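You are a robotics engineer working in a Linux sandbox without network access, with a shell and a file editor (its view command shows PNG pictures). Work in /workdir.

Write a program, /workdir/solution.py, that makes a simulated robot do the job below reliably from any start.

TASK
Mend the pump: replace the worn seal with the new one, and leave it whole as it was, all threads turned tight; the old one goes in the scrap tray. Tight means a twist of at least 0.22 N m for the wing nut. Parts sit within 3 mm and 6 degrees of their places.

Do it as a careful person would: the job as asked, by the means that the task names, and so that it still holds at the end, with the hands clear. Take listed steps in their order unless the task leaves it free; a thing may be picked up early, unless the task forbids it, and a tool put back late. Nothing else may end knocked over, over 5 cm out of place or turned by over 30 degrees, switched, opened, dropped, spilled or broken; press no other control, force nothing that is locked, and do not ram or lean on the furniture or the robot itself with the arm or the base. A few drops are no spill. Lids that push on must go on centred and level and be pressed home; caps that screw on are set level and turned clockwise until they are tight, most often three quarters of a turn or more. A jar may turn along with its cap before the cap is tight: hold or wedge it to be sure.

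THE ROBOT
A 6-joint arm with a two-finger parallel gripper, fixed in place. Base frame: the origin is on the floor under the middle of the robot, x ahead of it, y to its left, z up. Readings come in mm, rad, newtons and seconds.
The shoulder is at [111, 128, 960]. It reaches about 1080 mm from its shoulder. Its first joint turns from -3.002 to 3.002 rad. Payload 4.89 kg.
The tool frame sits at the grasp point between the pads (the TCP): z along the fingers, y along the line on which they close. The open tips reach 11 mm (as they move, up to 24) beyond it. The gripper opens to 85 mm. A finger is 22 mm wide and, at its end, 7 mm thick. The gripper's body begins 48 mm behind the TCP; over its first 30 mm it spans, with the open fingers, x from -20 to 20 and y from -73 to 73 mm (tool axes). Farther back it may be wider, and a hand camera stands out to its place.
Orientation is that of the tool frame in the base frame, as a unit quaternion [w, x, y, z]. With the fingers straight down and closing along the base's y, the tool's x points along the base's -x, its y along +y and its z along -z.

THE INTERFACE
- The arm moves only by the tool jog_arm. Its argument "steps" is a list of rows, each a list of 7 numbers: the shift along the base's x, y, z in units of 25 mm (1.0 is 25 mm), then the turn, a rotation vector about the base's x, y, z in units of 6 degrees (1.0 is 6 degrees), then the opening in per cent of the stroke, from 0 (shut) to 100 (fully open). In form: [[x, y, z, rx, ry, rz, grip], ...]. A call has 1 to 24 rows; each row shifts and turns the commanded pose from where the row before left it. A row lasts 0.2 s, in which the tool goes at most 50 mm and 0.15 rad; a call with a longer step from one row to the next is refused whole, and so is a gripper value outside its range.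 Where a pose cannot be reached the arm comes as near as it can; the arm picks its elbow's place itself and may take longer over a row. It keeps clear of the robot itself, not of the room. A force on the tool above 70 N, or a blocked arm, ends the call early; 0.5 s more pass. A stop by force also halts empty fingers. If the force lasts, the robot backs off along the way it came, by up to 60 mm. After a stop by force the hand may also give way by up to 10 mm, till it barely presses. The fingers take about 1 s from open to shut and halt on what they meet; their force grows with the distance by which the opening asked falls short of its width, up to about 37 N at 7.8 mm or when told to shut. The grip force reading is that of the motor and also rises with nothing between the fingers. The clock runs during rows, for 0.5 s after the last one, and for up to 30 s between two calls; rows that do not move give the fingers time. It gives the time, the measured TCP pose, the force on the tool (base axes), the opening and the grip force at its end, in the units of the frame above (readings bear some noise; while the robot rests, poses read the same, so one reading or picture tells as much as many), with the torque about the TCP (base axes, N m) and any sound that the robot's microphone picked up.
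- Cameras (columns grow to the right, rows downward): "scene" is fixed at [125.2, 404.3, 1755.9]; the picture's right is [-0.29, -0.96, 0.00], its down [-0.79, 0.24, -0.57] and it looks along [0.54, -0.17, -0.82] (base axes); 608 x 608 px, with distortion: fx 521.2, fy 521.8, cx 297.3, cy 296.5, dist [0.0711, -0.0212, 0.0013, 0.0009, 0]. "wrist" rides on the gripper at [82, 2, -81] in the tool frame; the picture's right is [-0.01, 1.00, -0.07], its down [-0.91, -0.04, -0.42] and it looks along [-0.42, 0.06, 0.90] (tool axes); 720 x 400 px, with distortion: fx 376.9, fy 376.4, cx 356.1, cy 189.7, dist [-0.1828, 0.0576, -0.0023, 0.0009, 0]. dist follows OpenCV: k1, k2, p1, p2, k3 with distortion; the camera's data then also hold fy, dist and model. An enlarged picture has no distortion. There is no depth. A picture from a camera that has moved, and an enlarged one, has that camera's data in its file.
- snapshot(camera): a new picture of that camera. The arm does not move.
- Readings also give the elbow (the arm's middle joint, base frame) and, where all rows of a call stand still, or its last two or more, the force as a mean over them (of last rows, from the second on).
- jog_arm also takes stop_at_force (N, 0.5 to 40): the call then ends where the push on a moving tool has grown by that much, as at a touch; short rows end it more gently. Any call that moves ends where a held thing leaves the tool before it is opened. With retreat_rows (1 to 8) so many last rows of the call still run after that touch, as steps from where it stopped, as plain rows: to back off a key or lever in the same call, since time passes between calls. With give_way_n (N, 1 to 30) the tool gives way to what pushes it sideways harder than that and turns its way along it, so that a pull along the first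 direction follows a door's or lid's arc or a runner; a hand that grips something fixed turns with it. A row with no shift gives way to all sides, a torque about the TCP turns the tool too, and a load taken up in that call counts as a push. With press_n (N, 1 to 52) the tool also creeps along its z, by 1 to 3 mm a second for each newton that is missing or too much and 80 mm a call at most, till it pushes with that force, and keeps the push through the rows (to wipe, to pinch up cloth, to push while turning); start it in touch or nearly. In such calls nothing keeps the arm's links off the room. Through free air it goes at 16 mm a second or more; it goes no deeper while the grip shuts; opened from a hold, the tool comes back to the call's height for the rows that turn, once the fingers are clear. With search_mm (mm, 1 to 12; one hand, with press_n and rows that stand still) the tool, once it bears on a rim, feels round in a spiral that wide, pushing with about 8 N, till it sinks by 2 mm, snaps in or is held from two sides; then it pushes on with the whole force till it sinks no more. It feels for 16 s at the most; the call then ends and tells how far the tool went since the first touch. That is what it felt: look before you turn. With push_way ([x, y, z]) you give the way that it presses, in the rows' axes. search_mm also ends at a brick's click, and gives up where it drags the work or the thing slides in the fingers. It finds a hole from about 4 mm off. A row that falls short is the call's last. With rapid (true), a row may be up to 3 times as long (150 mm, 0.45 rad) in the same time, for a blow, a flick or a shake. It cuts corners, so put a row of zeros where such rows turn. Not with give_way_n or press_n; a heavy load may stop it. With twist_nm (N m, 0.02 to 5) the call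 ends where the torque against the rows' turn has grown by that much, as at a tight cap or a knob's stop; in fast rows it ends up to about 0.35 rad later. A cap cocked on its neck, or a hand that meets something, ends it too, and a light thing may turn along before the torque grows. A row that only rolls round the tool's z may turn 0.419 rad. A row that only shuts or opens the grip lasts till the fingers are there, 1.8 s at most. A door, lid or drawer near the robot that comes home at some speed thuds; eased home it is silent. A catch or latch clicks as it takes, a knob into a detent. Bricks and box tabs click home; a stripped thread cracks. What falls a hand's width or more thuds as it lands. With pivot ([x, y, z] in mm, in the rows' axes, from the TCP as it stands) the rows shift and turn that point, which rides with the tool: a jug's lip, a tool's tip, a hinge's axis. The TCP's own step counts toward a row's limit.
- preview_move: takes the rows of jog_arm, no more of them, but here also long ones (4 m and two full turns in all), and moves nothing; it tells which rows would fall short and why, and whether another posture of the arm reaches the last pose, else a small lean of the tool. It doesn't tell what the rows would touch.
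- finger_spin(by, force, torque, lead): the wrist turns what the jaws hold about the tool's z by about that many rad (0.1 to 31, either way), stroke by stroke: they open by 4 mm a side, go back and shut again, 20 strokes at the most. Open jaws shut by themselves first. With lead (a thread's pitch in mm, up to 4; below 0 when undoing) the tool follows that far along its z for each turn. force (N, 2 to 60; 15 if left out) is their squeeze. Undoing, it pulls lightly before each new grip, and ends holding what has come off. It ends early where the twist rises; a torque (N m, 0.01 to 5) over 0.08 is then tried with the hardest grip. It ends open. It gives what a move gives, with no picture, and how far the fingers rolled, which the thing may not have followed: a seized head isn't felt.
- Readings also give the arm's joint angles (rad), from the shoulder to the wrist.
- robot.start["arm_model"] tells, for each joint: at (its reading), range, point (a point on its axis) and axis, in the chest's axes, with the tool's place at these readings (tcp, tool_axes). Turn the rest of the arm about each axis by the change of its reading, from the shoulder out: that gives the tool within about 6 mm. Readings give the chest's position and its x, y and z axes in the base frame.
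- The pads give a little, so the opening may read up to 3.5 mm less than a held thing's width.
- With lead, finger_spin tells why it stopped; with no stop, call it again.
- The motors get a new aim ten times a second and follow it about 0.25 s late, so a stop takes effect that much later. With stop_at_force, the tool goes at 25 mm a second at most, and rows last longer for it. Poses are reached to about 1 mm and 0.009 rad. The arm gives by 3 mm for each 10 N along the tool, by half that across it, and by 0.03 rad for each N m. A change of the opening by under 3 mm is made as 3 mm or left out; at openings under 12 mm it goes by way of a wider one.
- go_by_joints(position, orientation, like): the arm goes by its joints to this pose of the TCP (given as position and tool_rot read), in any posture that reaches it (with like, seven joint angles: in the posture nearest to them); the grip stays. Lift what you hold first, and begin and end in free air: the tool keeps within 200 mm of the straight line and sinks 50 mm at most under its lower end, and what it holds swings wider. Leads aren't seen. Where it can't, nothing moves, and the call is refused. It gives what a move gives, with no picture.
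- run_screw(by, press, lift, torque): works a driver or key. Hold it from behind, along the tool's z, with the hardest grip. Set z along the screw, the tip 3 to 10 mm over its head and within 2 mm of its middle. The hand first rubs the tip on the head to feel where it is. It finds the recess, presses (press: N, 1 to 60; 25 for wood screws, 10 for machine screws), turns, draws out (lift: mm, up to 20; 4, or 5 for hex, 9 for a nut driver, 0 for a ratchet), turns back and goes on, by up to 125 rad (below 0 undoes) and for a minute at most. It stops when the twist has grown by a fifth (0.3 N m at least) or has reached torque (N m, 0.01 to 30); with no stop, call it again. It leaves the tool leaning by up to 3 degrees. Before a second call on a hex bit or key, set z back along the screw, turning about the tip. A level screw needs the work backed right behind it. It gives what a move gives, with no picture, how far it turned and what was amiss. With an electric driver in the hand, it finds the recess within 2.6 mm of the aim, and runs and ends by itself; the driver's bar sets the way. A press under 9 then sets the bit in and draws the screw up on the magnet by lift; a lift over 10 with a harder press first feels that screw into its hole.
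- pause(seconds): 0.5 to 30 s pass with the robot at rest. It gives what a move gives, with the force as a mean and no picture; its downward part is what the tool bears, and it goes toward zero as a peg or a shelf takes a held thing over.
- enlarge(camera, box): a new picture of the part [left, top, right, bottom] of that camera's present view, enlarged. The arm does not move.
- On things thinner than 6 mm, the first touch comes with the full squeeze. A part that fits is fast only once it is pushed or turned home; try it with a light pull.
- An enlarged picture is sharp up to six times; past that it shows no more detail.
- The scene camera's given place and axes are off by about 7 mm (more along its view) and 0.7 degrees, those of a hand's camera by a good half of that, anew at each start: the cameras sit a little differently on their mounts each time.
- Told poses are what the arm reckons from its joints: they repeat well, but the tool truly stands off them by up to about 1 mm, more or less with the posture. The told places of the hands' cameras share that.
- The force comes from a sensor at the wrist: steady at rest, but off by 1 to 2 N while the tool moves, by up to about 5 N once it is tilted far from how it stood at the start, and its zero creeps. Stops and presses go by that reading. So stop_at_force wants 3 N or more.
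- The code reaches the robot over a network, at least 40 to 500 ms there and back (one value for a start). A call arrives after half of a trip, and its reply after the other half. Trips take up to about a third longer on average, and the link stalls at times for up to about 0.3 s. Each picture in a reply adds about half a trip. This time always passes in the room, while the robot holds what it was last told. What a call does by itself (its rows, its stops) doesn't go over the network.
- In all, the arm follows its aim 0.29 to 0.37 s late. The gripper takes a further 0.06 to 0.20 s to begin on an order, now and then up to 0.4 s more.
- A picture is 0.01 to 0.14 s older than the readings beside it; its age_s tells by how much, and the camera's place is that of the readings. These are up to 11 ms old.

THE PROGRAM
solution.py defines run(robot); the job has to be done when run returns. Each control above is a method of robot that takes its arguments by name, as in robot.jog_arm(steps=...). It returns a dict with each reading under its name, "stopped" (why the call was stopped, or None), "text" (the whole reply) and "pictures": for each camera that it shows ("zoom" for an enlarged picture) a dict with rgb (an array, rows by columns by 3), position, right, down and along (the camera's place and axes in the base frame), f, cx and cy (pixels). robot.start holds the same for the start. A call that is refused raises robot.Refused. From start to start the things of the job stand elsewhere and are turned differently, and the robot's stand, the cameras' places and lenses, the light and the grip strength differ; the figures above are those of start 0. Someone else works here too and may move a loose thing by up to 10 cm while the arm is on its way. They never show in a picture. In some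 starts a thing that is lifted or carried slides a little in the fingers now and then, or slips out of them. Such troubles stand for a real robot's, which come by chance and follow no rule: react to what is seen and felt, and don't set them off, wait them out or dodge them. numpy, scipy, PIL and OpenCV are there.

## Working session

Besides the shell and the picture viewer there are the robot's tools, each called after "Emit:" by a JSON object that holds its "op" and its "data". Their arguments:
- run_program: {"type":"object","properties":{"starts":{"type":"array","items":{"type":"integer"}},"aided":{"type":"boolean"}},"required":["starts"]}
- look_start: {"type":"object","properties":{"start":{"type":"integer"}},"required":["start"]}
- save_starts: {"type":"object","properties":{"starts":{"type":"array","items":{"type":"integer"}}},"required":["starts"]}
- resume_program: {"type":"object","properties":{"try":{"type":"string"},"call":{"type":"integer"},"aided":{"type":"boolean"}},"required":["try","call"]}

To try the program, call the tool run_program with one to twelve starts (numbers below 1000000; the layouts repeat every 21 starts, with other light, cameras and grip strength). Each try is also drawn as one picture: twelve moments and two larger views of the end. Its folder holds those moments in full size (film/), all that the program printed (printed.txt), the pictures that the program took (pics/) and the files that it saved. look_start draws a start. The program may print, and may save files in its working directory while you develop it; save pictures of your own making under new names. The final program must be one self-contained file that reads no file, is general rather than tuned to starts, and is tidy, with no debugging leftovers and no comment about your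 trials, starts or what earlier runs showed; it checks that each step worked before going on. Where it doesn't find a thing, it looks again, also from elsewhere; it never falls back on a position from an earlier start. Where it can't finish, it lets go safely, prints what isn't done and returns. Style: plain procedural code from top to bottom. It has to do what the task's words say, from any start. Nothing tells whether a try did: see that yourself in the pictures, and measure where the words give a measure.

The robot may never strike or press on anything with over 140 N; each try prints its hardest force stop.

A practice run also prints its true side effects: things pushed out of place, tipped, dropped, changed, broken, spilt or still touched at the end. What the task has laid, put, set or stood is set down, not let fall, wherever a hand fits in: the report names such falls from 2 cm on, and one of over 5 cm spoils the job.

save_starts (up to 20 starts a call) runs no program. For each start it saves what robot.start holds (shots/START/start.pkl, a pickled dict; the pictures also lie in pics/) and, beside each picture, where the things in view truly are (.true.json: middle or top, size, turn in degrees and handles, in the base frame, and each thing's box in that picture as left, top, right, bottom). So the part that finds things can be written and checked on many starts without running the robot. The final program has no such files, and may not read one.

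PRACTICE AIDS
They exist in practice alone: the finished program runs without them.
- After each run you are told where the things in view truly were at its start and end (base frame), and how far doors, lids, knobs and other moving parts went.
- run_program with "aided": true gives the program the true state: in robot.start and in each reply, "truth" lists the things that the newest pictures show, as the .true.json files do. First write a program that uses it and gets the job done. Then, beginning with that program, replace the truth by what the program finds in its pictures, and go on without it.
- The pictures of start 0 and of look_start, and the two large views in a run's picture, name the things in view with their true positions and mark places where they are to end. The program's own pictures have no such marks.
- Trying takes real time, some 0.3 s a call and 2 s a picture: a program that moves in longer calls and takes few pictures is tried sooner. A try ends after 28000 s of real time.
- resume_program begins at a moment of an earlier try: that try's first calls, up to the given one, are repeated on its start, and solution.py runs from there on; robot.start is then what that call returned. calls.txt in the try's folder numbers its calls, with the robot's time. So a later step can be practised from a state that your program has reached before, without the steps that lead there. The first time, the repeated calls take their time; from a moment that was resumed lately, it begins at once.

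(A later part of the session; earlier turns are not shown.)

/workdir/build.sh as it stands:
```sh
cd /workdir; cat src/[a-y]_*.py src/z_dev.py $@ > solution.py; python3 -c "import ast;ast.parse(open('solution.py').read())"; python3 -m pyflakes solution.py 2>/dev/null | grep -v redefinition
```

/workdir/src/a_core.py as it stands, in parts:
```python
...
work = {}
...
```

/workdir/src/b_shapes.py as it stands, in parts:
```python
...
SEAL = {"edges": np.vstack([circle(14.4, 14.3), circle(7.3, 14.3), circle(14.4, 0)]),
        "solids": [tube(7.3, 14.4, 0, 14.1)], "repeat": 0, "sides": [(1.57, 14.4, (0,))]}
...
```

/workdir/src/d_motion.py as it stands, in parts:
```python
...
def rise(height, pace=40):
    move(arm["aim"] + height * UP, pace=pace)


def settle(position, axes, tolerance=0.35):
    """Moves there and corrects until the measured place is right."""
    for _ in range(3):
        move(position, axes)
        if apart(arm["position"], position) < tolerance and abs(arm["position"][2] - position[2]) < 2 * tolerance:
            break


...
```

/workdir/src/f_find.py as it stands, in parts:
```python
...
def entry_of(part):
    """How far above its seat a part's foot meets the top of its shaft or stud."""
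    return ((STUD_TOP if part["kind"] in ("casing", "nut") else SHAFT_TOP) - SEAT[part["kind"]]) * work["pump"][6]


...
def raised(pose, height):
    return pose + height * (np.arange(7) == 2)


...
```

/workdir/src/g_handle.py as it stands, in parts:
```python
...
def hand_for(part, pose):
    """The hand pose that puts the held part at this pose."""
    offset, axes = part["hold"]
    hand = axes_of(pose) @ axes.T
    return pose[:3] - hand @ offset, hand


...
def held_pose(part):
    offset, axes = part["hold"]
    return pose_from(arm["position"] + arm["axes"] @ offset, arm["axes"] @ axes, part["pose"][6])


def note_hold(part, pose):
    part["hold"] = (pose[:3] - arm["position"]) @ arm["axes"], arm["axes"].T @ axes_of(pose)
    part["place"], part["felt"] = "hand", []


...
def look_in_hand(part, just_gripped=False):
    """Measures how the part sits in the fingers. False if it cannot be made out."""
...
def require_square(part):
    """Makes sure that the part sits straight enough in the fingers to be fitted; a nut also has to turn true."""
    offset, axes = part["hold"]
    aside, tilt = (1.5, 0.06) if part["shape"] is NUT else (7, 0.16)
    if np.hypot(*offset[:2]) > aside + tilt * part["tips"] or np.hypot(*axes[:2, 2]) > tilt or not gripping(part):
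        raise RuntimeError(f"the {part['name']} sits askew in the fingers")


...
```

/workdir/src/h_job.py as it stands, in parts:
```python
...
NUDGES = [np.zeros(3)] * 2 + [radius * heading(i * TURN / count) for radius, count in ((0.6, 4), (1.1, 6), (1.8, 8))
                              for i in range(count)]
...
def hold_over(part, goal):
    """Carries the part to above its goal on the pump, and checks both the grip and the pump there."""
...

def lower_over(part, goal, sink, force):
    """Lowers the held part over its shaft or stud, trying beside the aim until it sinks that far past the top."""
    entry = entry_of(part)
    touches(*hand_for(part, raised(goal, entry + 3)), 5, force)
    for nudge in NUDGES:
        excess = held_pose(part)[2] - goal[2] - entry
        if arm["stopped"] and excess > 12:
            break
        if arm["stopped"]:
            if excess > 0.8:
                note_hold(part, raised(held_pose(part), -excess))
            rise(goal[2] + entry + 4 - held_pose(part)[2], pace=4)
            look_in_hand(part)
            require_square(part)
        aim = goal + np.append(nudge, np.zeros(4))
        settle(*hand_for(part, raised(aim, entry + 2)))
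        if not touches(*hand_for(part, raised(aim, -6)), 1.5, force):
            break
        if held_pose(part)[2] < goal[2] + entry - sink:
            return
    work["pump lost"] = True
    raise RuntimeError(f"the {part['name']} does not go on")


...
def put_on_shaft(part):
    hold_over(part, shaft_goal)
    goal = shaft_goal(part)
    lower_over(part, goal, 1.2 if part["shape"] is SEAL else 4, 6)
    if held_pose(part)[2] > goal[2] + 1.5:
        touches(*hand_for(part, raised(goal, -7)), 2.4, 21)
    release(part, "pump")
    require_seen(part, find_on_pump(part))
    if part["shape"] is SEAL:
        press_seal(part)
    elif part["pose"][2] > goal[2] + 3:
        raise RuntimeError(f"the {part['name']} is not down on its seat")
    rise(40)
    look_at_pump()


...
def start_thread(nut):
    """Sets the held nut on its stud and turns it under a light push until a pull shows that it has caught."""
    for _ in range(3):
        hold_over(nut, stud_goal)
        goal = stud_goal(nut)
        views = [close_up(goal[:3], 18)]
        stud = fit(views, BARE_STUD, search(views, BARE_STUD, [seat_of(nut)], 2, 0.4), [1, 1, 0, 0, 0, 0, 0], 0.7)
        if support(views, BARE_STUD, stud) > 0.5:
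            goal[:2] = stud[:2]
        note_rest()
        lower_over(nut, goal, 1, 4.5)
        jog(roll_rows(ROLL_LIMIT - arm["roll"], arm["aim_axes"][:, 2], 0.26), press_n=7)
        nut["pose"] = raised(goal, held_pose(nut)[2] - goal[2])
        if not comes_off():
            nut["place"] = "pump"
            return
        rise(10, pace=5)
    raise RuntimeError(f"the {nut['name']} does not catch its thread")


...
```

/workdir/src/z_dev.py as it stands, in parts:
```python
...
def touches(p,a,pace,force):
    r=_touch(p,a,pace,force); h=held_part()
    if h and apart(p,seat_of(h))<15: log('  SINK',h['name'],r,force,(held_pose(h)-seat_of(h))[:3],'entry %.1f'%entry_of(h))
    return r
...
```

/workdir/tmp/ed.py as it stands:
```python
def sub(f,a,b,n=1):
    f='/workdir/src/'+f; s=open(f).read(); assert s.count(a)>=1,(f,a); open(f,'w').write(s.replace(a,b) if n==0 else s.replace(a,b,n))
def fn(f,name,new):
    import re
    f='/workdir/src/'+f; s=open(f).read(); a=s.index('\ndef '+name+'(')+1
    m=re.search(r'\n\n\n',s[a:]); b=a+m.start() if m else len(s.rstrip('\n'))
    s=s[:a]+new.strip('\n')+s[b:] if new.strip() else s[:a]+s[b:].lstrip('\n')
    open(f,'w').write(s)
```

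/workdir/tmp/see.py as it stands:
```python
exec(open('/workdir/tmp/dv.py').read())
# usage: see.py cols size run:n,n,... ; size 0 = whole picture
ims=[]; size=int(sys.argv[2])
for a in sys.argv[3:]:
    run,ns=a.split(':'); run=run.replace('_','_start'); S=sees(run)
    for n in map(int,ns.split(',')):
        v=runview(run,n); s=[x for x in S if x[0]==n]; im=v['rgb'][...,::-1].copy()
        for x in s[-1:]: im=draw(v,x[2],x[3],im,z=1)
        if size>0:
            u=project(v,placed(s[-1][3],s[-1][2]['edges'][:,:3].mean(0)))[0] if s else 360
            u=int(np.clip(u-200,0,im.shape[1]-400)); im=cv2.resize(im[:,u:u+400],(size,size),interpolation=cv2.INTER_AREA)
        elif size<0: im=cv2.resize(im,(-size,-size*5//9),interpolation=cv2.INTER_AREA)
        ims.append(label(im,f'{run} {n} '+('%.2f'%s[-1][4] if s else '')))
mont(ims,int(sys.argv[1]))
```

```bash
cd /workdir && tmp/L 025_19 604 640 170; grep -m1 ' pump \[' runs/025_start19/log.txt
```

```text
 604 975 reaches<travel [605.2 507.6 974.1] ln 0.3 rl 1.09 F [0.1,-0.5,-0.6] T [0.02,0.03,0.0] w 13.3 
 605 980 reaches<travel [638.3 394.4 973.9] ln 0.1 rl -2.52 F [0.5,-0.4,-0.6] T [-0.01,0.1,-0.01] w 13.3 
 606 982 reaches<travel [642.9 380. 974. ] ln 0.1 rl -2.98 F [-0.2,0.2,-0.2] T [-0.08,0.0,0.0] w 13.3 
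 607 983 reaches<travel [642.3 381. 962.4] ln 0.1 rl -2.98 F [0.2,-0.2,-0.1] T [-0.03,0.07,-0.01] w 13.3 
 608 983 SEE look_in_hand<look_in_hand NUT [608] [642.97 380.74 936.27] [-0.02 -0.83 12.17] k 0.912 sup 1.00
 608 983 HOLD second wing nut True [0.65 0.4 26.13] [-0.92 -0.21] est [642.97 380.74 936.27] true ([643.0,381.0,945.0],-167.0,0,936.0)
 609 983 SEE track_pump<check_pump WHOLE_PUMP [609] [694.6 399.42 739.76] [0. 0. 79.36] k 0.912 sup 0.81
 610 983 SEE start_thread<screw_on BARE_STUD [610] [642.77 381.29 900.31] [0. 0. 79.36] k 0.912 sup 0.99
 611 985 reaches<touches [642.4 381.2 937.7] ln 0.1 rl -2.98 F [0.6,0.2,0.3] T [-0.08,0.1,0.0] w 13.3 
 611 985 SINK second wing nut False 4.5 [0.36 -0.23 11.26] entry 8.2
 612 986 reaches<settle [642.4 381. 936.6] ln 0.1 rl -2.98 F [0.0,0.4,-0.1] T [-0.12,0.01,0.01] w 13.3 
 613 987 reaches<settle [642.3 381. 936.6] ln 0.1 rl -2.98 F [0.3,0.2,0.1] T [-0.08,0.05,0.02] w 13.3 
 614 988 reaches<settle [642.3 381. 936.6] ln 0.1 rl -2.98 F [0.2,0.4,0.2] T [-0.1,0.04,0.02] w 13.3 
 615 990 reaches<touches [642.4 381.1 933.8] ln 0.2 rl -2.98 F [0.1,0.5,0.1] T [-0.12,0.04,-0.01] w 13.3 STOP4
 615 990 SINK second wing nut True 4.5 [0.35 -0.28 7.36] entry 8.2
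 616 991 reaches<rise [642.2 381.1 938.9] ln 0.1 rl -2.98 F [0.4,0.5,-0.2] T [-0.13,0.07,0.0] w 13.3 
 617 991 SEE look_in_hand<look_in_hand NUT [617] [643.01 381.12 912.77] [-0.04 -1.07 12.77] k 0.912 sup 0.98
 617 991 HOLD second wing nut True [0.85 0.17 26.12] [-1.14 -0.29] est [643.01 381.12 912.77] true ([642.0,381.0,922.0],-167.0,0,912.0)
 618 992 reaches<settle [642.4 381.2 936.7] ln 0.1 rl -2.98 F [0.1,0.5,-0.3] T [-0.12,0.04,0.01] w 13.3 
 619 993 reaches<settle [642.4 381.2 936.7] ln 0.1 rl -2.97 F [-0.1,0.2,0.1] T [-0.08,0.02,0.0] w 13.3 
 620 994 reaches<settle [642.4 381.2 936.7] ln 0.1 rl -2.97 F [-0.1,0.1,0.1] T [-0.06,0.01,0.01] w 13.3 
 621 995 reaches<touches [642.2 381.2 933.9] ln 0.0 rl -2.97 F [0.5,0.0,0.3] T [-0.05,0.01,0.0] w 13.3 STOP4
 621 995 SINK second wing nut True 4.5 [0.35 0.04 7.47] entry 8.2
 622 997 reaches<rise [642.2 381.2 939.1] ln 0.1 rl -2.97 F [-0.3,0.0,-0.2] T [-0.06,-0.01,0.0] w 13.3 
 623 997 SEE look_in_hand<look_in_hand NUT [623] [643.17 381. 912.98] [-0.07 -1.17 12.47] k 0.912 sup 0.96
 623 997 HOLD second wing nut True [0.95 0.41 26.12] [-1.24 -0.34] est [643.17 381. 912.98] true ([642.0,381.0,922.0],-167.0,0,912.0)
 624 998 reaches<settle [642.2 381.1 936.9] ln 0.1 rl -2.97 F [-0.6,-0.1,0.2] T [-0.05,-0.06,0.0] w 13.3 
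 625 999 reaches<settle [642.2 381.1 937. ] ln 0.1 rl -2.97 F [-0.6,-0.2,0.0] T [-0.04,-0.05,0.0] w 13.3 
 626 1000 reaches<settle [642.2 381.1 936.9] ln 0.1 rl -2.97 F [-0.6,-0.1,0.2] T [-0.06,-0.06,0.0] w 13.3 
 627 1001 reaches<touches [642.2 381. 934.3] ln 0.1 rl -2.97 F [-0.2,0.3,0.2] T [-0.12,0.01,-0.01] w 13.3 STOP4
 627 1001 SINK second wing nut True 4.5 [0.46 -0.38 7.87] entry 8.2
 628 1002 reaches<rise [642.4 381.2 939. ] ln 0.3 rl -2.97 F [0.0,-0.4,-0.1] T [-0.01,0.05,-0.01] w 13.3 
 629 1002 SEE look_in_hand<look_in_hand NUT [629] [643.35 381.18 912.88] [-0.02 -0.97 12.45] k 0.912 sup 0.98
 629 1002 HOLD second wing nut True [1.08 0.25 26.11] [-1.29 -0.27] est [643.35 381.18 912.88] true ([642.0,381.0,921.0],-167.0,0,912.0)
 630 1004 reaches<settle [641.9 382.3 936.7] ln 0.5 rl -2.97 F [-0.2,0.0,-0.3] T [-0.07,0.01,0.02] w 13.3 
 631 1005 reaches<settle [641.9 382.3 936.8] ln 0.5 rl -2.97 F [-0.3,0.0,-0.1] T [-0.07,-0.01,0.01] w 13.3 
 632 1006 reaches<settle [641.9 382.3 936.7] ln 0.5 rl -2.97 F [-0.1,0.0,-0.1] T [-0.06,0.01,0.01] w 13.3 
 633 1007 reaches<touches [641.7 381.7 934.3] ln 0.3 rl -2.97 F [0.0,0.1,0.3] T [-0.08,0.02,0.01] w 13.3 STOP5
 633 1007 SINK second wing nut True 4.5 [-0.06 0.5 7.88] entry 8.2
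 634 1008 reaches<rise [641.9 381.8 938.6] ln 0.3 rl -2.97 F [0.2,-0.5,-0.3] T [0.02,0.06,-0.02] w 13.3 
 635 1008 SEE look_in_hand<look_in_hand NUT [635] [643.22 381.6 912.48] [-0.57 -1.1 8.95] k 0.912 sup 0.99
 635 1008 HOLD second wing nut True [1.4 0.5 26.11] [-1.29 -0.83] est [643.22 381.6 912.48] true ([642.0,382.0,921.0],-171.0,0,911.0)
 636 1010 reaches<settle [640.8 381.4 936.6] ln 0.8 rl -3.04 F [1.0,-0.1,-0.8] T [-0.02,0.16,0.0] w 13.3 
 637 1012 reaches<touches [640.7 381.5 934.2] ln 0.8 rl -3.04 F [-0.2,-0.1,0.1] T [-0.03,0.01,0.01] w 13.3 STOP5
 637 1012 SINK second wing nut True 4.5 [-0.82 0.46 7.77] entry 8.2
 638 1013 reaches<rise [640.8 381.6 938.6] ln 0.8 rl -3.04 F [-0.1,-0.3,-0.4] T [0.0,0.0,-0.02] w 13.3 
 639 1013 SEE look_in_hand<look_in_hand NUT [639] [642.54 381.97 912.48] [-0.01 -0.96 5.62] k 0.912 sup 0.92
 639 1013 HOLD second wing nut True [2. 0.43 26.1 ] [-1.4 -0.93] est [642.54 381.97 912.48] true ([642.0,382.0,921.0],-174.0,0,911.0)
 639 1013 !!! While trying to fit and tighten the second wing nut: the second wing nut sits askew in the fingers.
 640 1016 reaches<rise [640.8 380.6 1003.4] ln 0.8 rl -3.04 F [-0.2,0.1,-0.2] T [-0.07,0.0,-0.01] w 13.3 
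  32   52 pump [694.85 399.45 739.76   0.     0.     1.38   0.91] bias [ 0.97 -0.58 -0.38] [-0.25  0.16 -0.2 ] tray [508.   648.   743.76]
```

```bash
cd /workdir && tmp/L 025_12 290 322 170
```

```text
 290 587 set_opening<grasp [571.4 392.7 762. ] ln 0.0 rl 0.01 F [0.11,0.34,1.1] T [-0.03,0.0,0.01] w 24.0 
 291 587 SEE look_in_hand<look_in_hand SPRING [291] [571.23 392.61 735.88] [-0.18 0.29 -154.91] k 0.887 sup 0.88
 291 587 HOLD spring True [0.19 -0.01 26.12] [-0.34 0.04] est [571.23 392.61 735.88] true ([572.0,393.0,742.0],-60.0,0,736.0)
 292 589 reaches<rise [571.1 392.5 782. ] ln 0.0 rl 0.01 F [-0.1,-0.3,-0.1] T [0.04,-0.02,-0.01] w 24.0 
 293 591 reaches<travel [571.2 392.5 965.1] ln 0.0 rl 0.01 F [-0.3,0.1,0.0] T [-0.01,-0.04,0.0] w 24.0 
 294 594 reaches<travel [709.4 358.2 965. ] ln 0.1 rl 0.74 F [-0.4,-0.3,0.8] T [0.03,-0.08,0.01] w 24.0 
 295 595 reaches<travel [709.7 358.6 942.9] ln 0.2 rl 0.75 F [0.4,-0.2,0.7] T [0.04,0.05,0.01] w 24.0 
 296 595 SEE look_in_hand<look_in_hand SPRING [296] [709.59 358.4 916.76] [0.16 0.32 155.8 ] k 0.887 sup 0.90
 296 595 HOLD spring True [0.12 -0.25 26.14] [-0.58 0.03] est [709.59 358.4 916.76] true ([711.0,358.0,923.0],-109.0,0,916.0)
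 297 595 SEE track_pump<check_pump OPEN_PUMP [297] [709.33 358.7 735.9 ] [0. 0. -24.19] k 0.887 sup 0.85
 298 598 reaches<touches [709.6 359.4 917.3] ln 0.7 rl 0.75 F [0.0,0.0,0.4] T [0.0,0.0,0.02] w 24.0 
 298 598 SINK spring False 6 [0.38 0.5 32.39] entry 29.6
 299 599 reaches<settle [709.5 359.4 916.2] ln 0.7 rl 0.75 F [-0.1,0.2,0.2] T [-0.02,0.0,0.02] w 24.0 
 300 601 reaches<settle [709.6 359.4 916.3] ln 0.7 rl 0.75 F [-0.1,0.1,0.3] T [-0.02,-0.01,0.01] w 24.0 
 301 602 reaches<settle [709.6 359.4 916.3] ln 0.7 rl 0.75 F [-0.1,0.1,0.3] T [-0.01,-0.01,0.01] w 24.0 
 302 608 reaches<touches [708.9 359.1 884.7] ln 0.5 rl 0.75 F [-0.8,0.2,5.0] T [-0.05,0.02,0.02] w 24.0 
 303 609 reaches<touches [708.9 359.1 884.7] ln 0.6 rl 0.75 F [-1.6,0.1,8.7] T [-0.11,0.05,0.02] w 24.0 
 303 609 SINK spring False 6 [-0.38 0.16 -0.21] entry 29.6
 303 609 !!! While trying to fit the spring: the spring does not go on.
 304 613 reaches<rise [709. 359. 945.3] ln 0.7 rl 0.75 F [-0.4,0.1,0.5] T [0.0,-0.05,0.0] w 24.0 
 305 614 reaches<travel [709.1 359.1 965.5] ln 0.7 rl 0.75 F [-0.9,-0.4,0.1] T [0.07,-0.13,-0.01] w 24.0 
 306 617 reaches<travel [572.3 391.9 965.3] ln 0.7 rl -0.08 F [0.3,0.2,0.2] T [-0.01,0.03,0.0] w 24.0 
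 307 619 reaches<travel [571.7 391.7 802.3] ln 0.7 rl -0.08 F [0.2,-0.3,0.2] T [0.06,0.03,0.02] w 24.0 
 308 619 SEE look_in_hand<look_in_hand SPRING [308] [572.13 392. 776.14] [-0.09 0.1 -150.16] k 0.887 sup 0.95
 308 619 HOLD spring True [-0.22 0.13 26.16] [-0.8 -0.15] est [572.13 392. 776.14] true ([573.0,392.0,782.0],-55.0,0,776.0)
 309 622 reaches<touches [572.2 391.3 768. ] ln 0.7 rl -0.08 F [0.3,-0.2,0.4] T [0.02,0.03,0.01] w 24.0 
 310 624 reaches<touches [572. 391.1 761.7] ln 0.7 rl -0.08 F [-0.3,0.3,1.0] T [-0.02,-0.08,0.01] w 24.0 STOP8
 311 626 set_opening<release [572. 391.1 761.8] ln 0.7 rl -0.08 F [-0.51,0.37,0.84] T [-0.05,-0.1,0.02] w 37.6 
 312 627 reaches<rise [572. 391.1 796.6] ln 0.7 rl -0.08 F [-0.2,-0.1,-0.1] T [0.02,-0.04,-0.01] w 37.6 
 313 630 reaches<rise [571.7 391.2 961.3] ln 0.7 rl -0.08 F [-0.5,0.0,0.0] T [0.0,-0.08,0.0] w 38.1 
 314 631 reaches<travel [572. 391.2 963.3] ln 0.7 rl -0.08 F [-0.1,-0.2,0.4] T [0.03,-0.03,-0.01] w 37.6 
 315 633 reaches<travel [709.4 358.4 986.1] ln 0.2 rl -0.01 F [0.1,0.5,0.5] T [-0.08,0.0,0.01] w 37.6 
 317 633 SEE track_pump<find_pump_again OPEN_PUMP [317] [709.47 358.6 735.9 ] [0. 0. -24.19] k 0.887 sup 0.90
 317 633 SEE track_pump<find_pump_again PIN_TOPS [317] [709.47 358.6 735.9 ] [0. 0. -23.92] k 0.887 sup 0.94
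 317 633 SEE track_pump<find_pump_again PIN_TOPS [317] [709.47 358.6 735.9 ] [0. 0. -24.19] k 0.887 sup 0.94
 318 637 reaches<travel [709.4 358.4 964.3] ln 0.0 rl -0.01 F [-0.5,0.0,0.3] T [0.01,-0.08,0.02] w 70.7 
 319 639 reaches<travel [709.4 358.6 1002.3] ln 0.1 rl 0.73 F [-0.4,0.2,-0.3] T [-0.01,-0.06,0.0] w 70.7 
 320 639 SEE track_pump<check_pump OPEN_PUMP [320] [709.68 358.63 735.9 ] [0. 0. -23.92] k 0.887 sup 0.89
 320 639 SEE track_pump<check_pump PIN_TOPS [320] [709.68 358.63 735.9 ] [0. 0. -24.06] k 0.887 sup 0.81
 320 639 SEE track_pump<check_pump PIN_TOPS [320] [709.68 358.63 735.9 ] [0. 0. -23.92] k 0.887 sup 0.81
 321 642 reaches<travel [572.6 391.7 963.3] ln 0.2 rl 0.01 F [0.1,0.3,0.2] T [-0.01,-0.01,0.01] w 44.9 
 322 644 reaches<travel [572.7 391.1 811.5] ln 0.2 rl 0.01 F [-0.3,0.0,0.5] T [0.01,-0.06,0.02] w 44.9 
```

```bash
cd /workdir && grep 'SINK' runs/025_start19/log.txt | grep True | sed -E 's/ +/ /g; s/wing nut//' | cut -c1-80 | awk '{$2="";$3="";print}' | paste - - ; echo; for s in 12 13 14 15 16 17 18 20 3; do echo -n "$s: "; grep 'SINK' runs/025_start$s/log.txt | grep 'nut True' | sed -E 's/[][]/ /g' | awk '{printf "%.2f ", $NF-$(NF-2)}'; echo; done
```

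```text
293   new seal True 6 [-0.26 -0.5 42.07] entry 43.5	328   spring True 6 [-0.35 -0.8 28.22] entry 30.5
334   spring True 6 [-0.32 -0.33 28.4 ] entry 30.5	338   spring True 6 [ 0.2 -0.84 28.08] entry 30.5
344   spring True 6 [-0.28 -0.23 28.36] entry 30.5	349   spring True 6 [-0.67 -0.34 -0.06] entry 30.5
376   impeller True 6 [ 0.09 -0.73 15.32] entry 17.4	382   impeller True 6 [ 0.13 -0.54 15.42] entry 17.4
388   impeller True 6 [ 0.75 0.14 15.82] entry 17.4	392   impeller True 6 [-0.28 0.21 15.32] entry 17.4
398   impeller True 6 [-0.98 -0.45 14.12] entry 17.4	404   impeller True 6 [-0.25 -0.58 6.23] entry 17.4
430   casing True 6 [-0.43 0.7 -0.19] entry 58.4	456   third True 4.5 [-0.19 -0.54 7.25] entry 8.2
462   third True 4.5 [ 0.89 -0.11 7.35] entry 8.2	466   third True 4.5 [ 0.31 -0.33 7.35] entry 8.2
473   third True 4.5 [1. 0.06 8.74] entry 8.2	479   third True 4.5 [-0.26 -0.37 8.74] entry 8.2
485   third True 4.5 [-0.47 -0.8 8.35] entry 8.2	491   third True 4.5 [ 1.18 -0.11 7.74] entry 8.2
495   third True 4.5 [1.04 0.36 7.84] entry 8.2	501   third True 4.5 [ 0.43 0.33 10.25] entry 8.2
507   third True 4.5 [-0.07 -0.52 6.69] entry 8.2	615   second True 4.5 [ 0.35 -0.28 7.36] entry 8.2
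621   second True 4.5 [0.35 0.04 7.47] entry 8.2	627   second True 4.5 [ 0.46 -0.38 7.87] entry 8.2
633   second True 4.5 [-0.06 0.5 7.88] entry 8.2	637   second True 4.5 [-0.82 0.46 7.77] entry 8.2
671   second True 4.5 [-0.12 0.33 7.36] entry 8.2	677   second True 4.5 [-0.55 0.33 7.86] entry 8.2
683   second True 4.5 [0.12 0.24 7.95] entry 8.2	716   second True 4.5 [-0.09 0.42 7.55] entry 8.2
720   second True 4.5 [-0.03 0.43 7.66] entry 8.2	724   second True 4.5 [0.17 0.56 7.85] entry 8.2
728   second True 4.5 [0.36 0.96 8.05] entry 8.2	732   second True 4.5 [-0.78 0.65 8.14] entry 8.2
764   second True 4.5 [-0. 0.25 7.45] entry 8.2	770   second True 4.5 [-0.02 0.08 7.96] entry 8.2
774   second True 4.5 [0.44 0.44 7.95] entry 8.2	780   second True 4.5 [0.38 1.28 8.05] entry 8.2
786   second True 4.5 [-0.66 0.23 8.25] entry 8.2	821   second True 4.5 [-0.27 0.56 7.16] entry 8.2
911   first True 4.5 [0.64 0.04 7.35] entry 8.2	917   first True 4.5 [0.16 0.01 7.34] entry 8.2
923   first True 4.5 [ 1.42 -0.09 7.15] entry 8.2	

12: 2.81 0.81 2.91 2.72 
13: 2.23 2.53 2.53 
14: 2.87 2.75 2.56 
15: 1.59 2.20 0.91 2.00 
16: 1.62 1.23 1.32 
17: 0.52 0.42 2.73 3.03 3.03 
18: 3.39 1.39 2.49 
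20: 2.02 2.61 4.82 
3: 3.63 3.74 3.64 
```

```bash
cd /workdir && for s in 19 16 12; do echo == $s; grep -E 'start_thread<screw_on<mount \[|comes_off<start_thread|nut True 4.5' runs/025_start$s/log.txt | grep -B1 -A1 ' start_thread<screw' | sed -E 's/ +/ /g; s/wing nut//; s/<[a-z_<]*//' | cut -c1-150; done
```

```text
== 19
 507 804 SINK third  True 4.5 [-0.07 -0.52 6.69] entry 8.2
 508 805 start_thread [737. 364.9 936. ] ln 1.9 rl 3.01 F [3.6, -1.3, 4.6] T [-0.06, -0.04, 0.03] w 12.4 
 509 806 comes_off [737. 364.9 936. ] ln 1.9 rl 3.01 F [3.6, -1.31, -4.77] T [-0.04, -0.18, 0.03] w 12.4 
--
 821 1259 SINK second  True 4.5 [-0.27 0.56 7.16] entry 8.2
 822 1264 start_thread [640.9 382.1 933.2] ln 0.2 rl 3.02 F [-1.4, -0.7, 8.2] T [-0.12, 0.15, 0.01] w 13.3 
 823 1266 comes_off [640.9 382.1 933.3] ln 0.1 rl 3.02 F [0.37, 0.25, -6.23] T [-0.1, 0.02, -0.05] w 13.3 
--
 923 1428 SINK first  True 4.5 [ 1.42 -0.09 7.15] entry 8.2
 924 1434 start_thread [705.7 454.5 933. ] ln 0.1 rl 3.01 F [-1.8, 1.2, 7.7] T [-0.07, 0.07, 0.03] w 12.4 
 925 1435 comes_off [705.7 454.5 933. ] ln 0.1 rl 3.01 F [-0.46, 1.68, -5.43] T [0.08, -0.04, -0.02] w 12.4 
== 16
 444 878 SINK third  True 4.5 [ 0.1 -0.41 6.88] entry 8.5
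 445 883 start_thread [ 760. -276.1 943.3] ln 0.1 rl 3.02 F [-0.3, 0.4, 5.9] T [0.03, 0.08, 0.05] w 13.7 
 446 885 comes_off [ 760. -276.1 943.3] ln 0.2 rl 3.02 F [0.44, -0.58, -4.36] T [-0.05, 0.03, -0.02] w 13.7 
 547 1079 SINK second  True 4.5 [-0. 0.46 7.27] entry 8.5
 548 1085 start_thread [ 808.1 -189.3 942.9] ln 0.3 rl 3.02 F [-0.3, 0.3, 6.0] T [0.07, 0.09, 0.03] w 13.7 
 549 1087 comes_off [ 808.1 -189.4 943. ] ln 0.2 rl 3.02 F [0.43, -0.36, -4.43] T [0.05, 0.02, 0.0] w 13.7 
 639 1260 SINK first  True 4.5 [ 0.54 -0.2 7.18] entry 8.5
 640 1265 start_thread [ 859.6 -274.4 943.1] ln 0.2 rl 3.02 F [-0.4, 0.4, 6.9] T [0.0, 0.12, 0.02] w 13.7 
 641 1267 comes_off [ 859.6 -274.4 943.1] ln 0.2 rl 3.02 F [0.12, 0.32, -4.11] T [-0.09, 0.03, -0.05] w 13.7 
== 12
 424 805 SINK third  True 4.5 [-0.8 -0.47 5.19] entry 8.0
 425 810 start_thread [666.6 326.9 922.5] ln 0.3 rl 3.02 F [-0.6, -0.1, 6.6] T [-0.07, 0.13, 0.04] w 12.8 
 426 812 comes_off [666.6 327. 922.6] ln 0.2 rl 3.02 F [0.95, 0.24, -6.49] T [-0.01, 0.05, 0.01] w 12.8 
--
 513 976 SINK second  True 4.5 [-0.63 0.23 5.09] entry 8.0
 514 981 start_thread [703.7 412.2 922.8] ln 0.1 rl 3.03 F [-1.1, -0.1, 5.3] T [-0.07, -0.05, 0.05] w 12.8 
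 515 983 comes_off [703.7 412.2 922.9] ln 0.2 rl 3.03 F [-0.16, 0.41, -5.68] T [-0.06, -0.1, -0.01] w 12.8 
 599 1144 SINK first  True 4.5 [-0.03 -0.35 5.28] entry 8.0
 600 1150 start_thread [758.4 337.1 922.7] ln 0.3 rl 3.02 F [-4.4, 0.4, 7.1] T [-0.12, 0.1, 0.06] w 12.8 
 601 1151 comes_off [758.4 337.1 922.8] ln 0.4 rl 3.02 F [-2.23, 0.74, -3.89] T [-0.09, 0.02, 0.03] w 12.8 
```

```bash
cd /workdir && python3 tmp/see.py 4 380 025_19:608,610,617,623 025_19:448,450,451,458 2>&1 | tail -3
```

```text
    v=runview(run,n); s=[x for x in S if x[0]==n]; im=v['rgb'][...,::-1].copy()
  File "<string>", line 43, in runview
FileNotFoundError: [Errno 2] No such file or directory: '/workdir/runs/025_start19/v/448.pkl'
```

```bash
cd /workdir && cat > tmp/e1.py <<'EOF'
exec(open('/workdir/tmp/ed.py').read())
fn('h_job.py','lower_over','''def lower_over(part, goal, nudges, sink, force):
    """Lowers the held part over its shaft or stud, nudge by nudge. True once it sinks that far past the top."""
    entry = entry_of(part)
    touching = touches(*hand_for(part, raised(goal, entry + 3)), 5, force)
    for nudge in nudges:
        excess = held_pose(part)[2] - goal[2] - entry
        if not -entry - 4 < excess < 12:
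            work["pump lost"] = True
            raise RuntimeError(f"the pump was not felt under the {part['name']} where it should be")
        if touching:
            if excess > 0.8:
                note_hold(part, raised(held_pose(part), -excess))
            rise(goal[2] + entry + 4 - held_pose(part)[2], pace=4)
            look_in_hand(part)
            require_square(part)
        aim, touching = goal + np.append(nudge, np.zeros(4)), True
        settle(*hand_for(part, raised(aim, entry + 2)))
        touches(*hand_for(part, raised(aim, -6)), 1.5, force)
        if -4 < held_pose(part)[2] - goal[2] < entry - sink:
            return True
    return False
''')
sub('h_job.py','''    lower_over(part, goal, 1.2 if part["shape"] is SEAL else 4, 6)
''','''    if not lower_over(part, goal, NUDGES, 1.2 if part["shape"] is SEAL else 4, 6):
        raise RuntimeError(f"the {part['name']} does not go on")
''')
sub('h_job.py','''    for _ in range(3):
        hold_over(nut, stud_goal)''','''    for nudge in NUDGES[1:6]:
        hold_over(nut, stud_goal)''')
sub('h_job.py','lower_over(nut, goal, 1, 4.5)','lower_over(nut, goal, [nudge] * 2, 1, 4.5)')
EOF
cat tmp/ed.py; python3 tmp/e1.py; sh build.sh; for r in 021 025; do for d in runs/${r}_start*; do echo -n "${d#runs/}: "; grep 'SINK new seal True' $d/log.txt | sed -E 's/[][]/ /g' | awk '{printf "%.2f ", $NF-$(NF-2)}'; echo -n " | spring "; grep 'SINK spring True' $d/log.txt | sed -E 's/[][]/ /g' | awk '{printf "%.2f ", $NF-$(NF-2)}';  echo -n " | imp "; grep 'SINK impeller True' $d/log.txt | sed -E 's/[][]/ /g' | awk '{printf "%.2f ", $NF-$(NF-2)}'; echo; done; done
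```

```text
def sub(f,a,b,n=1):
    f='/workdir/src/'+f; s=open(f).read(); assert s.count(a)>=1,(f,a); open(f,'w').write(s.replace(a,b) if n==0 else s.replace(a,b,n))
def fn(f,name,new):
    import re
    f='/workdir/src/'+f; s=open(f).read(); a=s.index('\ndef '+name+'(')+1
    m=re.search(r'\n\n\n',s[a:]); b=a+m.start() if m else len(s.rstrip('\n'))
    s=s[:a]+new.strip('\n')+s[b:] if new.strip() else s[:a]+s[b:].lstrip('\n')
    open(f,'w').write(s)
021_start0: 2.98  | spring 35.46  | imp 20.23 
021_start11: 1.36 4.76  | spring 31.98  | imp 2.13 1.84 2.24 2.24 9.94 
021_start2: 1.23 5.53  | spring 31.08  | imp 7.09 
021_start4: 1.99  | spring 29.37  | imp 2.62 16.51 
021_start6:  | spring  | imp 
021_start7: 2.79  | spring 32.12  | imp 11.10 
021_start8: 2.55  | spring 33.24  | imp 19.04 
021_start9: 2.91  | spring 31.93  | imp 14.01 
025_start12: 2.00 22.10  | spring 29.51  | imp 2.06 8.67 
025_start13: 2.05  | spring 30.48  | imp 4.09 
025_start14: 2.62  | spring 31.39  | imp 18.01 
025_start15: 2.82 7.52  | spring 34.28  | imp 10.87 
025_start16: 3.87  | spring 31.94  | imp 2.86 4.46 
025_start17: 2.05  | spring -0.93 32.41  | imp 2.85 2.86 2.57 1.97 4.37 
025_start18: 1.70 7.60  | spring 31.25  | imp 17.69 
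025_start19: 1.43  | spring 2.28 2.10 2.42 2.14 30.56  | imp 2.08 1.98 1.58 2.08 3.28 11.17 
025_start20: 2.80  | spring 33.48  | imp 4.65 
025_start3: 2.52  | spring 33.45  | imp 11.72 
```

```bash
cd /workdir && tmp/L 024_16 508 513 170; python3 tmp/see.py 4 380 024_16:508,512,538,519
```

```text
 508 1022 CERT SPRING 508 [693.59 -151.31 744.25] tilt 0 cert 0.35
 508 1022 CERT SPRING 508 [698.8 -147.24 756.48] tilt 90 cert 0.63
 508 1022 !!! found spring [693.59 -150.41 744.25] 90 ([693.0,-151.0,757.0],122.0,90,744.0)
 509 1026 reaches<travel [694.2 -149.6 984.4] ln 0.1 rl 0.00 F [0.3,-0.8,0.3] T [0.09,0.04,-0.01] w 48.0 
 510 1032 reaches<touches [693.8 -149.4 864.5] ln 0.1 rl 0.00 F [0.1,-0.6,0.8] T [0.03,0.02,0.01] w 48.0 
 511 1035 reaches<touches [694.1 -150. 809.5] ln 0.1 rl 0.00 F [0.3,-0.6,0.7] T [0.04,0.04,-0.01] w 48.0 
 512 1035 CERT SPRING 512 [696.28 -148.65 744.25] tilt 0 cert 0.13
 512 1035 CERT SPRING 512 [687.8 -154.2 756.88] tilt 92 cert 0.13
 512 1035 !!! While trying to regain spring lean: the spring is not where it was.
 513 1039 reaches<rise [693.4 -149.6 982.6] ln 0.1 rl 0.00 F [0.3,-0.2,-0.3] T [0.0,0.06,-0.02] w 48.0 
```

View /workdir/tmp/m.png

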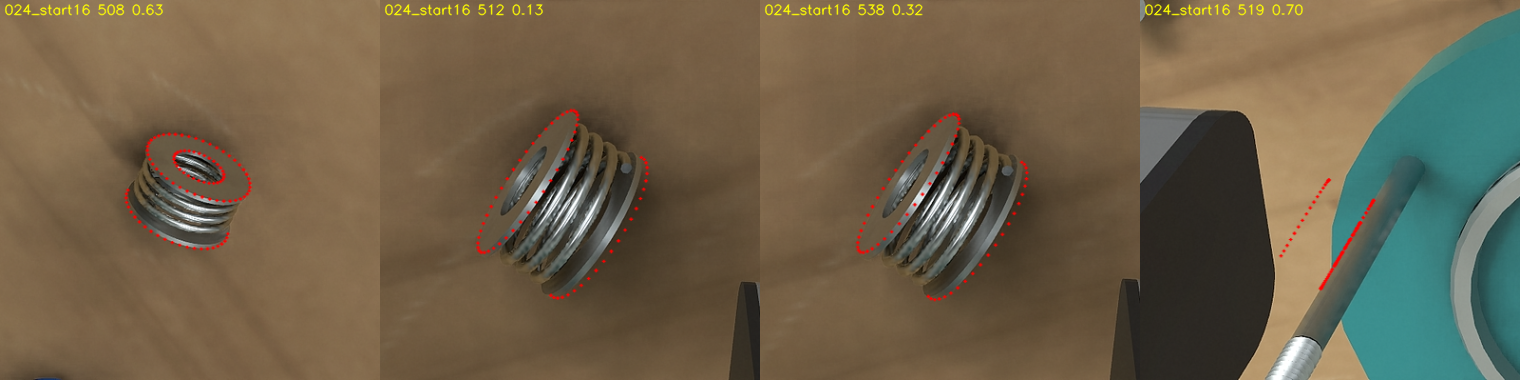

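```bash
cd /workdir && tmp/D 024_17 0 2000 | tail -32; echo; tmp/D 024_19 0 2000 | tail -8;  echo; tmp/D 024_20 0 2000 | tail -10 | head -4; echo;  tmp/D 024_13 0 2000 | tail -8
```

```text
358  the pump is not where it was.
381  dropped casing high [ 544. 464.4 1090.8]
384  found casing [620.9 507.7 747.4 ] 0 ([616, 506, 788.0], -65, 0, 747.0)
395  the casing slipped out of the fingers.
400  found casing [630.1 513.7 747.4 ] 0 ([625, 512, 788.0], -63, 0, 747.0)
436  dropped impeller high [ 656.6 615.5 1042.1]
439  found impeller [655.8 613.1 747.4 ] 0 ([656, 613, 757.0], -58, 0, 747.0)
475  dropped spring high [ 752.1 159.6 1033.5]
478  found spring [738.1 175.6 747.4 ] 0 ([738, 176, 754.0], -90, 0, 747.0)
494  dropped spring lean [739.7 138.9 848.4]
504  found spring [740.5 151.3 747.4 ] 90 ([741, 152, 760.0], 152, 90, 743.0)
508  found spring [740.6 152.0 747.4 ] 90 ([741, 152, 760.0], 152, 90, 743.0)
512  GRIP[745.4 159.7 770.3] ln 0.1 rl 2.0 w 26.5 hardest press of base, trunk or arm so far: 74 N stops s
525  found spring [593.0 282.8 747.4 ] 0 ([594, 288, 758.0], 100, 159, 745.0)
542  dropped spring deck [ 850.6 183.7 1046.2]
546  found spring [1106.6 -261.6 747.4 ] 94 ([862, 187, 876.0], 61, 170, 866.0)
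550  the spring is not where it was.
593  found spring [402.0 648.4 747.4 ] 90 ([862, 187, 876.0], 61, 170, 866.0)
597  the spring is not where it was.
611  found spring [322.0 745.5 747.4 ] 88 None
615  the spring is not where it was.
632  found spring [430.2 661.1 747.4 ] 90 None
636  the spring is not where it was.
648  found spring [421.2 665.0 747.4 ] 90 None
652  found spring [425.7 663.0 747.4 ] 90 None
656  GRIP[431.9 668. 770.5] ln 0.1 rl -2.9 w 17.7 hardest press of base, trunk or arm so far: 74 N stops
658  the spring slipped out of the fingers.
676  found spring [487.2 729.8 747.4 ] 95 None
680  the spring is not where it was.
697  found spring [494. 746.6 747.4 ] 91 None
701  the spring is not where it was.
702  Not done: regain spring deck; clearspring.

276  the second is not where it was.
284  found second [676.8 419.2 900.2] 85 ([677, 419, 906.0], 40, 90, 897.0)
287  the second is not where it was.
295  found second [677. 419.4 900.2] 85 ([677, 419, 906.0], 40, 90, 897.0)
298  the second is not where it was.
306  found second [677.0 419.3 900.2] 85 ([677, 419, 906.0], 40, 90, 897.0)
309  the second is not where it was.
309  Not done: regain second deck; clearsecond; drop third lean; regain third lean; clearthird; drop casin

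165  found second [680.9 341.3 739.3 ] 0 ([682, 341, 751.0], 18, 0, 740.0)
180  dropped second deck [ 727.5 432.2 1036.1]
252  the second was not found.
330  the second was not found.

488  dropped spring lean [614.1 233. 850.1]
492  found spring [610.0 225.2 750.3] 0 ([611, 225, 756.0], -175, 180, 750.0)
507  dropped spring deck [ 772.5 265. 1032.5]
511  found spring [1039.1 358.8 750.3] 99 None
515  the spring is not where it was.
542  the arm was stopped (stopped in row 18: the arm was blocked (forearm on something outside); the com
567  the arm was stopped (stopped in row 18: the arm was blocked; the commanded pose is now the measured
567  Not done: regain spring deck; clearspring.
```

```bash
cd /workdir && cat tmp/dv.py | head -60; cat tmp/see.py; cat tmp/x_drop.py
```

```text
import pickle, json, glob, os, sys, time
for _f in sorted(glob.glob('/workdir/src/[a-y]_*.py')): exec(compile(open(_f).read(),_f,'exec'))
np.set_printoptions(precision=2,suppress=True,linewidth=200)
def quat(q): return Rotation.from_quat([q[1],q[2],q[3],q[0]]).as_matrix()
def V(r,p): return make_view(p,np.array(r['position']),quat(r['tool_rot']),r['width'])
def load(s): return pickle.load(open(sorted(glob.glob(f'/workdir/runs/*_start{s}/data.pkl'))[0],'rb'))
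def true_pump(tr):
    mo=[t for t in tr if 'motor' in t['name']][0]; k=mo['size'][2]/185; y=np.radians(mo['yaw']+90)
    c=np.array(mo['centre'])-3.6*k*heading(y)
    n=[t['centre'] for t in tr if t['name']=='wing nut']
    if len(n)==3 and np.hypot(*(np.mean(n,0)-c)[:2])<2: c=(c+3*np.mean(n,0))/4
    return np.array([c[0],c[1],mo['foot_top_z'][0],0,0,y,k])
def draw(view,shape,pose,im=None,z=2,col=(0,0,255)):
    if im is None: im=cv2.resize(view['rgb'][...,::-1],None,fx=z,fy=z,interpolation=cv2.INTER_CUBIC).copy()
    e=visible_edges(view,shape,pose)
    for u in project(view,placed(pose,e[:,:3])): cv2.circle(im,tuple(int(x) for x in np.round(((u+0.5)*z-0.5)*8)),9,col,-1,cv2.LINE_AA,3)
    return im
def crop(view,im,X,h,z=2,size=None):
    u=(project(view,np.array(X))+0.5)*z; h=int(h*pixels_per_mm(view,X)*z)
    c=cv2.getRectSubPix(im,(2*h,2*h),(float(u[0]),float(u[1])))
    return cv2.resize(c,(size,size),interpolation=cv2.INTER_AREA if size<2*h else cv2.INTER_CUBIC) if size else c
def mont(ims,cols,out='/workdir/tmp/m.png'):
    h=max(i.shape[0] for i in ims); w=max(i.shape[1] for i in ims); M=np.zeros((-(-len(ims)//cols)*h,cols*w,3),np.uint8)
    for k,i in enumerate(ims): M[k//cols*h:k//cols*h+i.shape[0],k%cols*w:k%cols*w+i.shape[1]]=i
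    cv2.imwrite(out,M)
def fileview(path):
    j=json.load(open(path[:-4]+'.json')); j['rgb']=cv2.imread(path)[...,::-1].copy(); return j
def devcal(s):
    D=load(s); vs=[V(*x) for x in D['cal']]; t=true_pump(D['start']['truth']); arm['bias']=np.zeros(6); sh=WHOLE_PUMP
    A=[];b=[]
    for v in vs:
        q=search([v],sh,[t],12,1); X=placed(q,[0,0,200]); d=unit(X-v['eye']); M=np.eye(3)-np.outer(d,d)
        A.append(np.hstack([M,-M@v['axes'].T])); b.append(M@(X-placed(t,[0,0,200])))
    x=np.linalg.lstsq(np.vstack(A+[np.diag([.01,.01,.02,.2,.2,.2])]),np.concatenate(b+[np.zeros(6)]),rcond=None)[0]
    p=t.copy(); p[:3]+=x[:3]; arm['bias'][:3]=x[3:]
    p=fit(vs,sh,p,[1,1,3,0,0,0,0.01],2,[1,1,1,.001,.001,.001])
    p=fit(vs,sh,p,[5,5,5,0,0,0,0.05],0.8,[4,4,4,.008,.008,.008])
    dz=t[2]+150*t[6]-p[2]-150*p[6]; p[2]+=dz; arm['bias'][:3]+=vs[0]['axes']@(-dz*vs[0]['hand'][1][:,2])
    p=fit(vs,sh,p,[5,5,0,0,0,0,0],0.8,[4,4,4,.008,.008,.008])
    return p,vs
def runview(run,n):
    d=glob.glob(f'/workdir/runs/{run}')[0]
    pic,P,R,w,b,tr=pickle.load(open(f'{d}/v/{n:03d}.pkl','rb')); L=sorted(int(f[:-4]) for f in os.listdir(f'{d}/v')); pic['rgb']=cv2.imread(sorted(glob.glob(f'{d}/pics/*.png'),key=lambda f:(int(os.path.basename(f).split('_')[0]),f))[L.index(n)-len(L)])[...,::-1].copy()
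    arm['bias']=b; v=make_view(pic,P,R,w); v['truth']=tr; v['n']=n; return v
def sees(run):
    out=[]; f=open(glob.glob(f'/workdir/runs/{run}')[0]+'/sees.pkl','rb')
    while True:
        try: out.append(pickle.load(f))
        except EOFError: return out
def label(im,t): cv2.putText(im,t,(4,14),0,0.45,(0,255,255),1,cv2.LINE_AA); return im
exec(open('/workdir/tmp/dv.py').read())
# usage: see.py cols size run:n,n,... ; size 0 = whole picture
ims=[]; size=int(sys.argv[2])
for a in sys.argv[3:]:
    run,ns=a.split(':'); run=run.replace('_','_start'); S=sees(run)
    for n in map(int,ns.split(',')):
        v=runview(run,n); s=[x for x in S if x[0]==n]; im=v['rgb'][...,::-1].copy()
        for x in s[-1:]: im=draw(v,x[2],x[3],im,z=1)
        if size>0:
            u=project(v,placed(s[-1][3],s[-1][2]['edges'][:,:3].mean(0)))[0] if s else 360
            u=int(np.clip(u-200,0,im.shape[1]-400)); im=cv2.resize(im[:,u:u+400],(size,size),interpolation=cv2.INTER_AREA)
        elif size<0: im=cv2.resize(im,(-size,-size*5//9),interpolation=cv2.INTER_AREA)
        ims.append(label(im,f'{run} {n} '+('%.2f'%s[-1][4] if s else '')))
mont(ims,int(sys.argv[1]))

def drop(name,mode):
    part=work['parts'][name]
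    if part['place']!='hand': take(part)
    spot=free_spot(part); way=unit((spot-work['pump'])[:3]*[1,1,0])
    if mode=='lean':
        h=part['hold']; part['hold']=h[0],rot([0,-1.15,0])@h[1]; carry(part,raised(free_spot(part),30))
    if mode=='high': carry(part,raised(spot,200))
    if mode=='near': spot[:3]=work['pump'][:3]+95*way; carry(part,raised(spot,225))
    if mode=='deck': spot[:3]=placed(work['pump'],[0,0,INLET_TOP])+40*way; carry(part,raised(spot,12))
    part['place']='lost'; part['pose'][:2]=arm['position'][:2]; set_opening(70); jog([row()]*8); rise(60)
    log('!!! dropped',name,mode,arm['position'])
def regain(name):
    take(work['parts'][name])
del STEPS[2:]
for n,ms in ((NUTS[0],('lean','near')),(NUTS[1],('high','deck')),(NUTS[2],('lean',)),('casing',('high',)),('impeller',('high',)),('spring',('high','lean','deck'))):
    for m in ms: STEPS+=[(f'drop {n} {m}',drop,n,m),(f'regain {n} {m}',regain,n)]
    STEPS+=[('clear'+n,clear_hand)]
```

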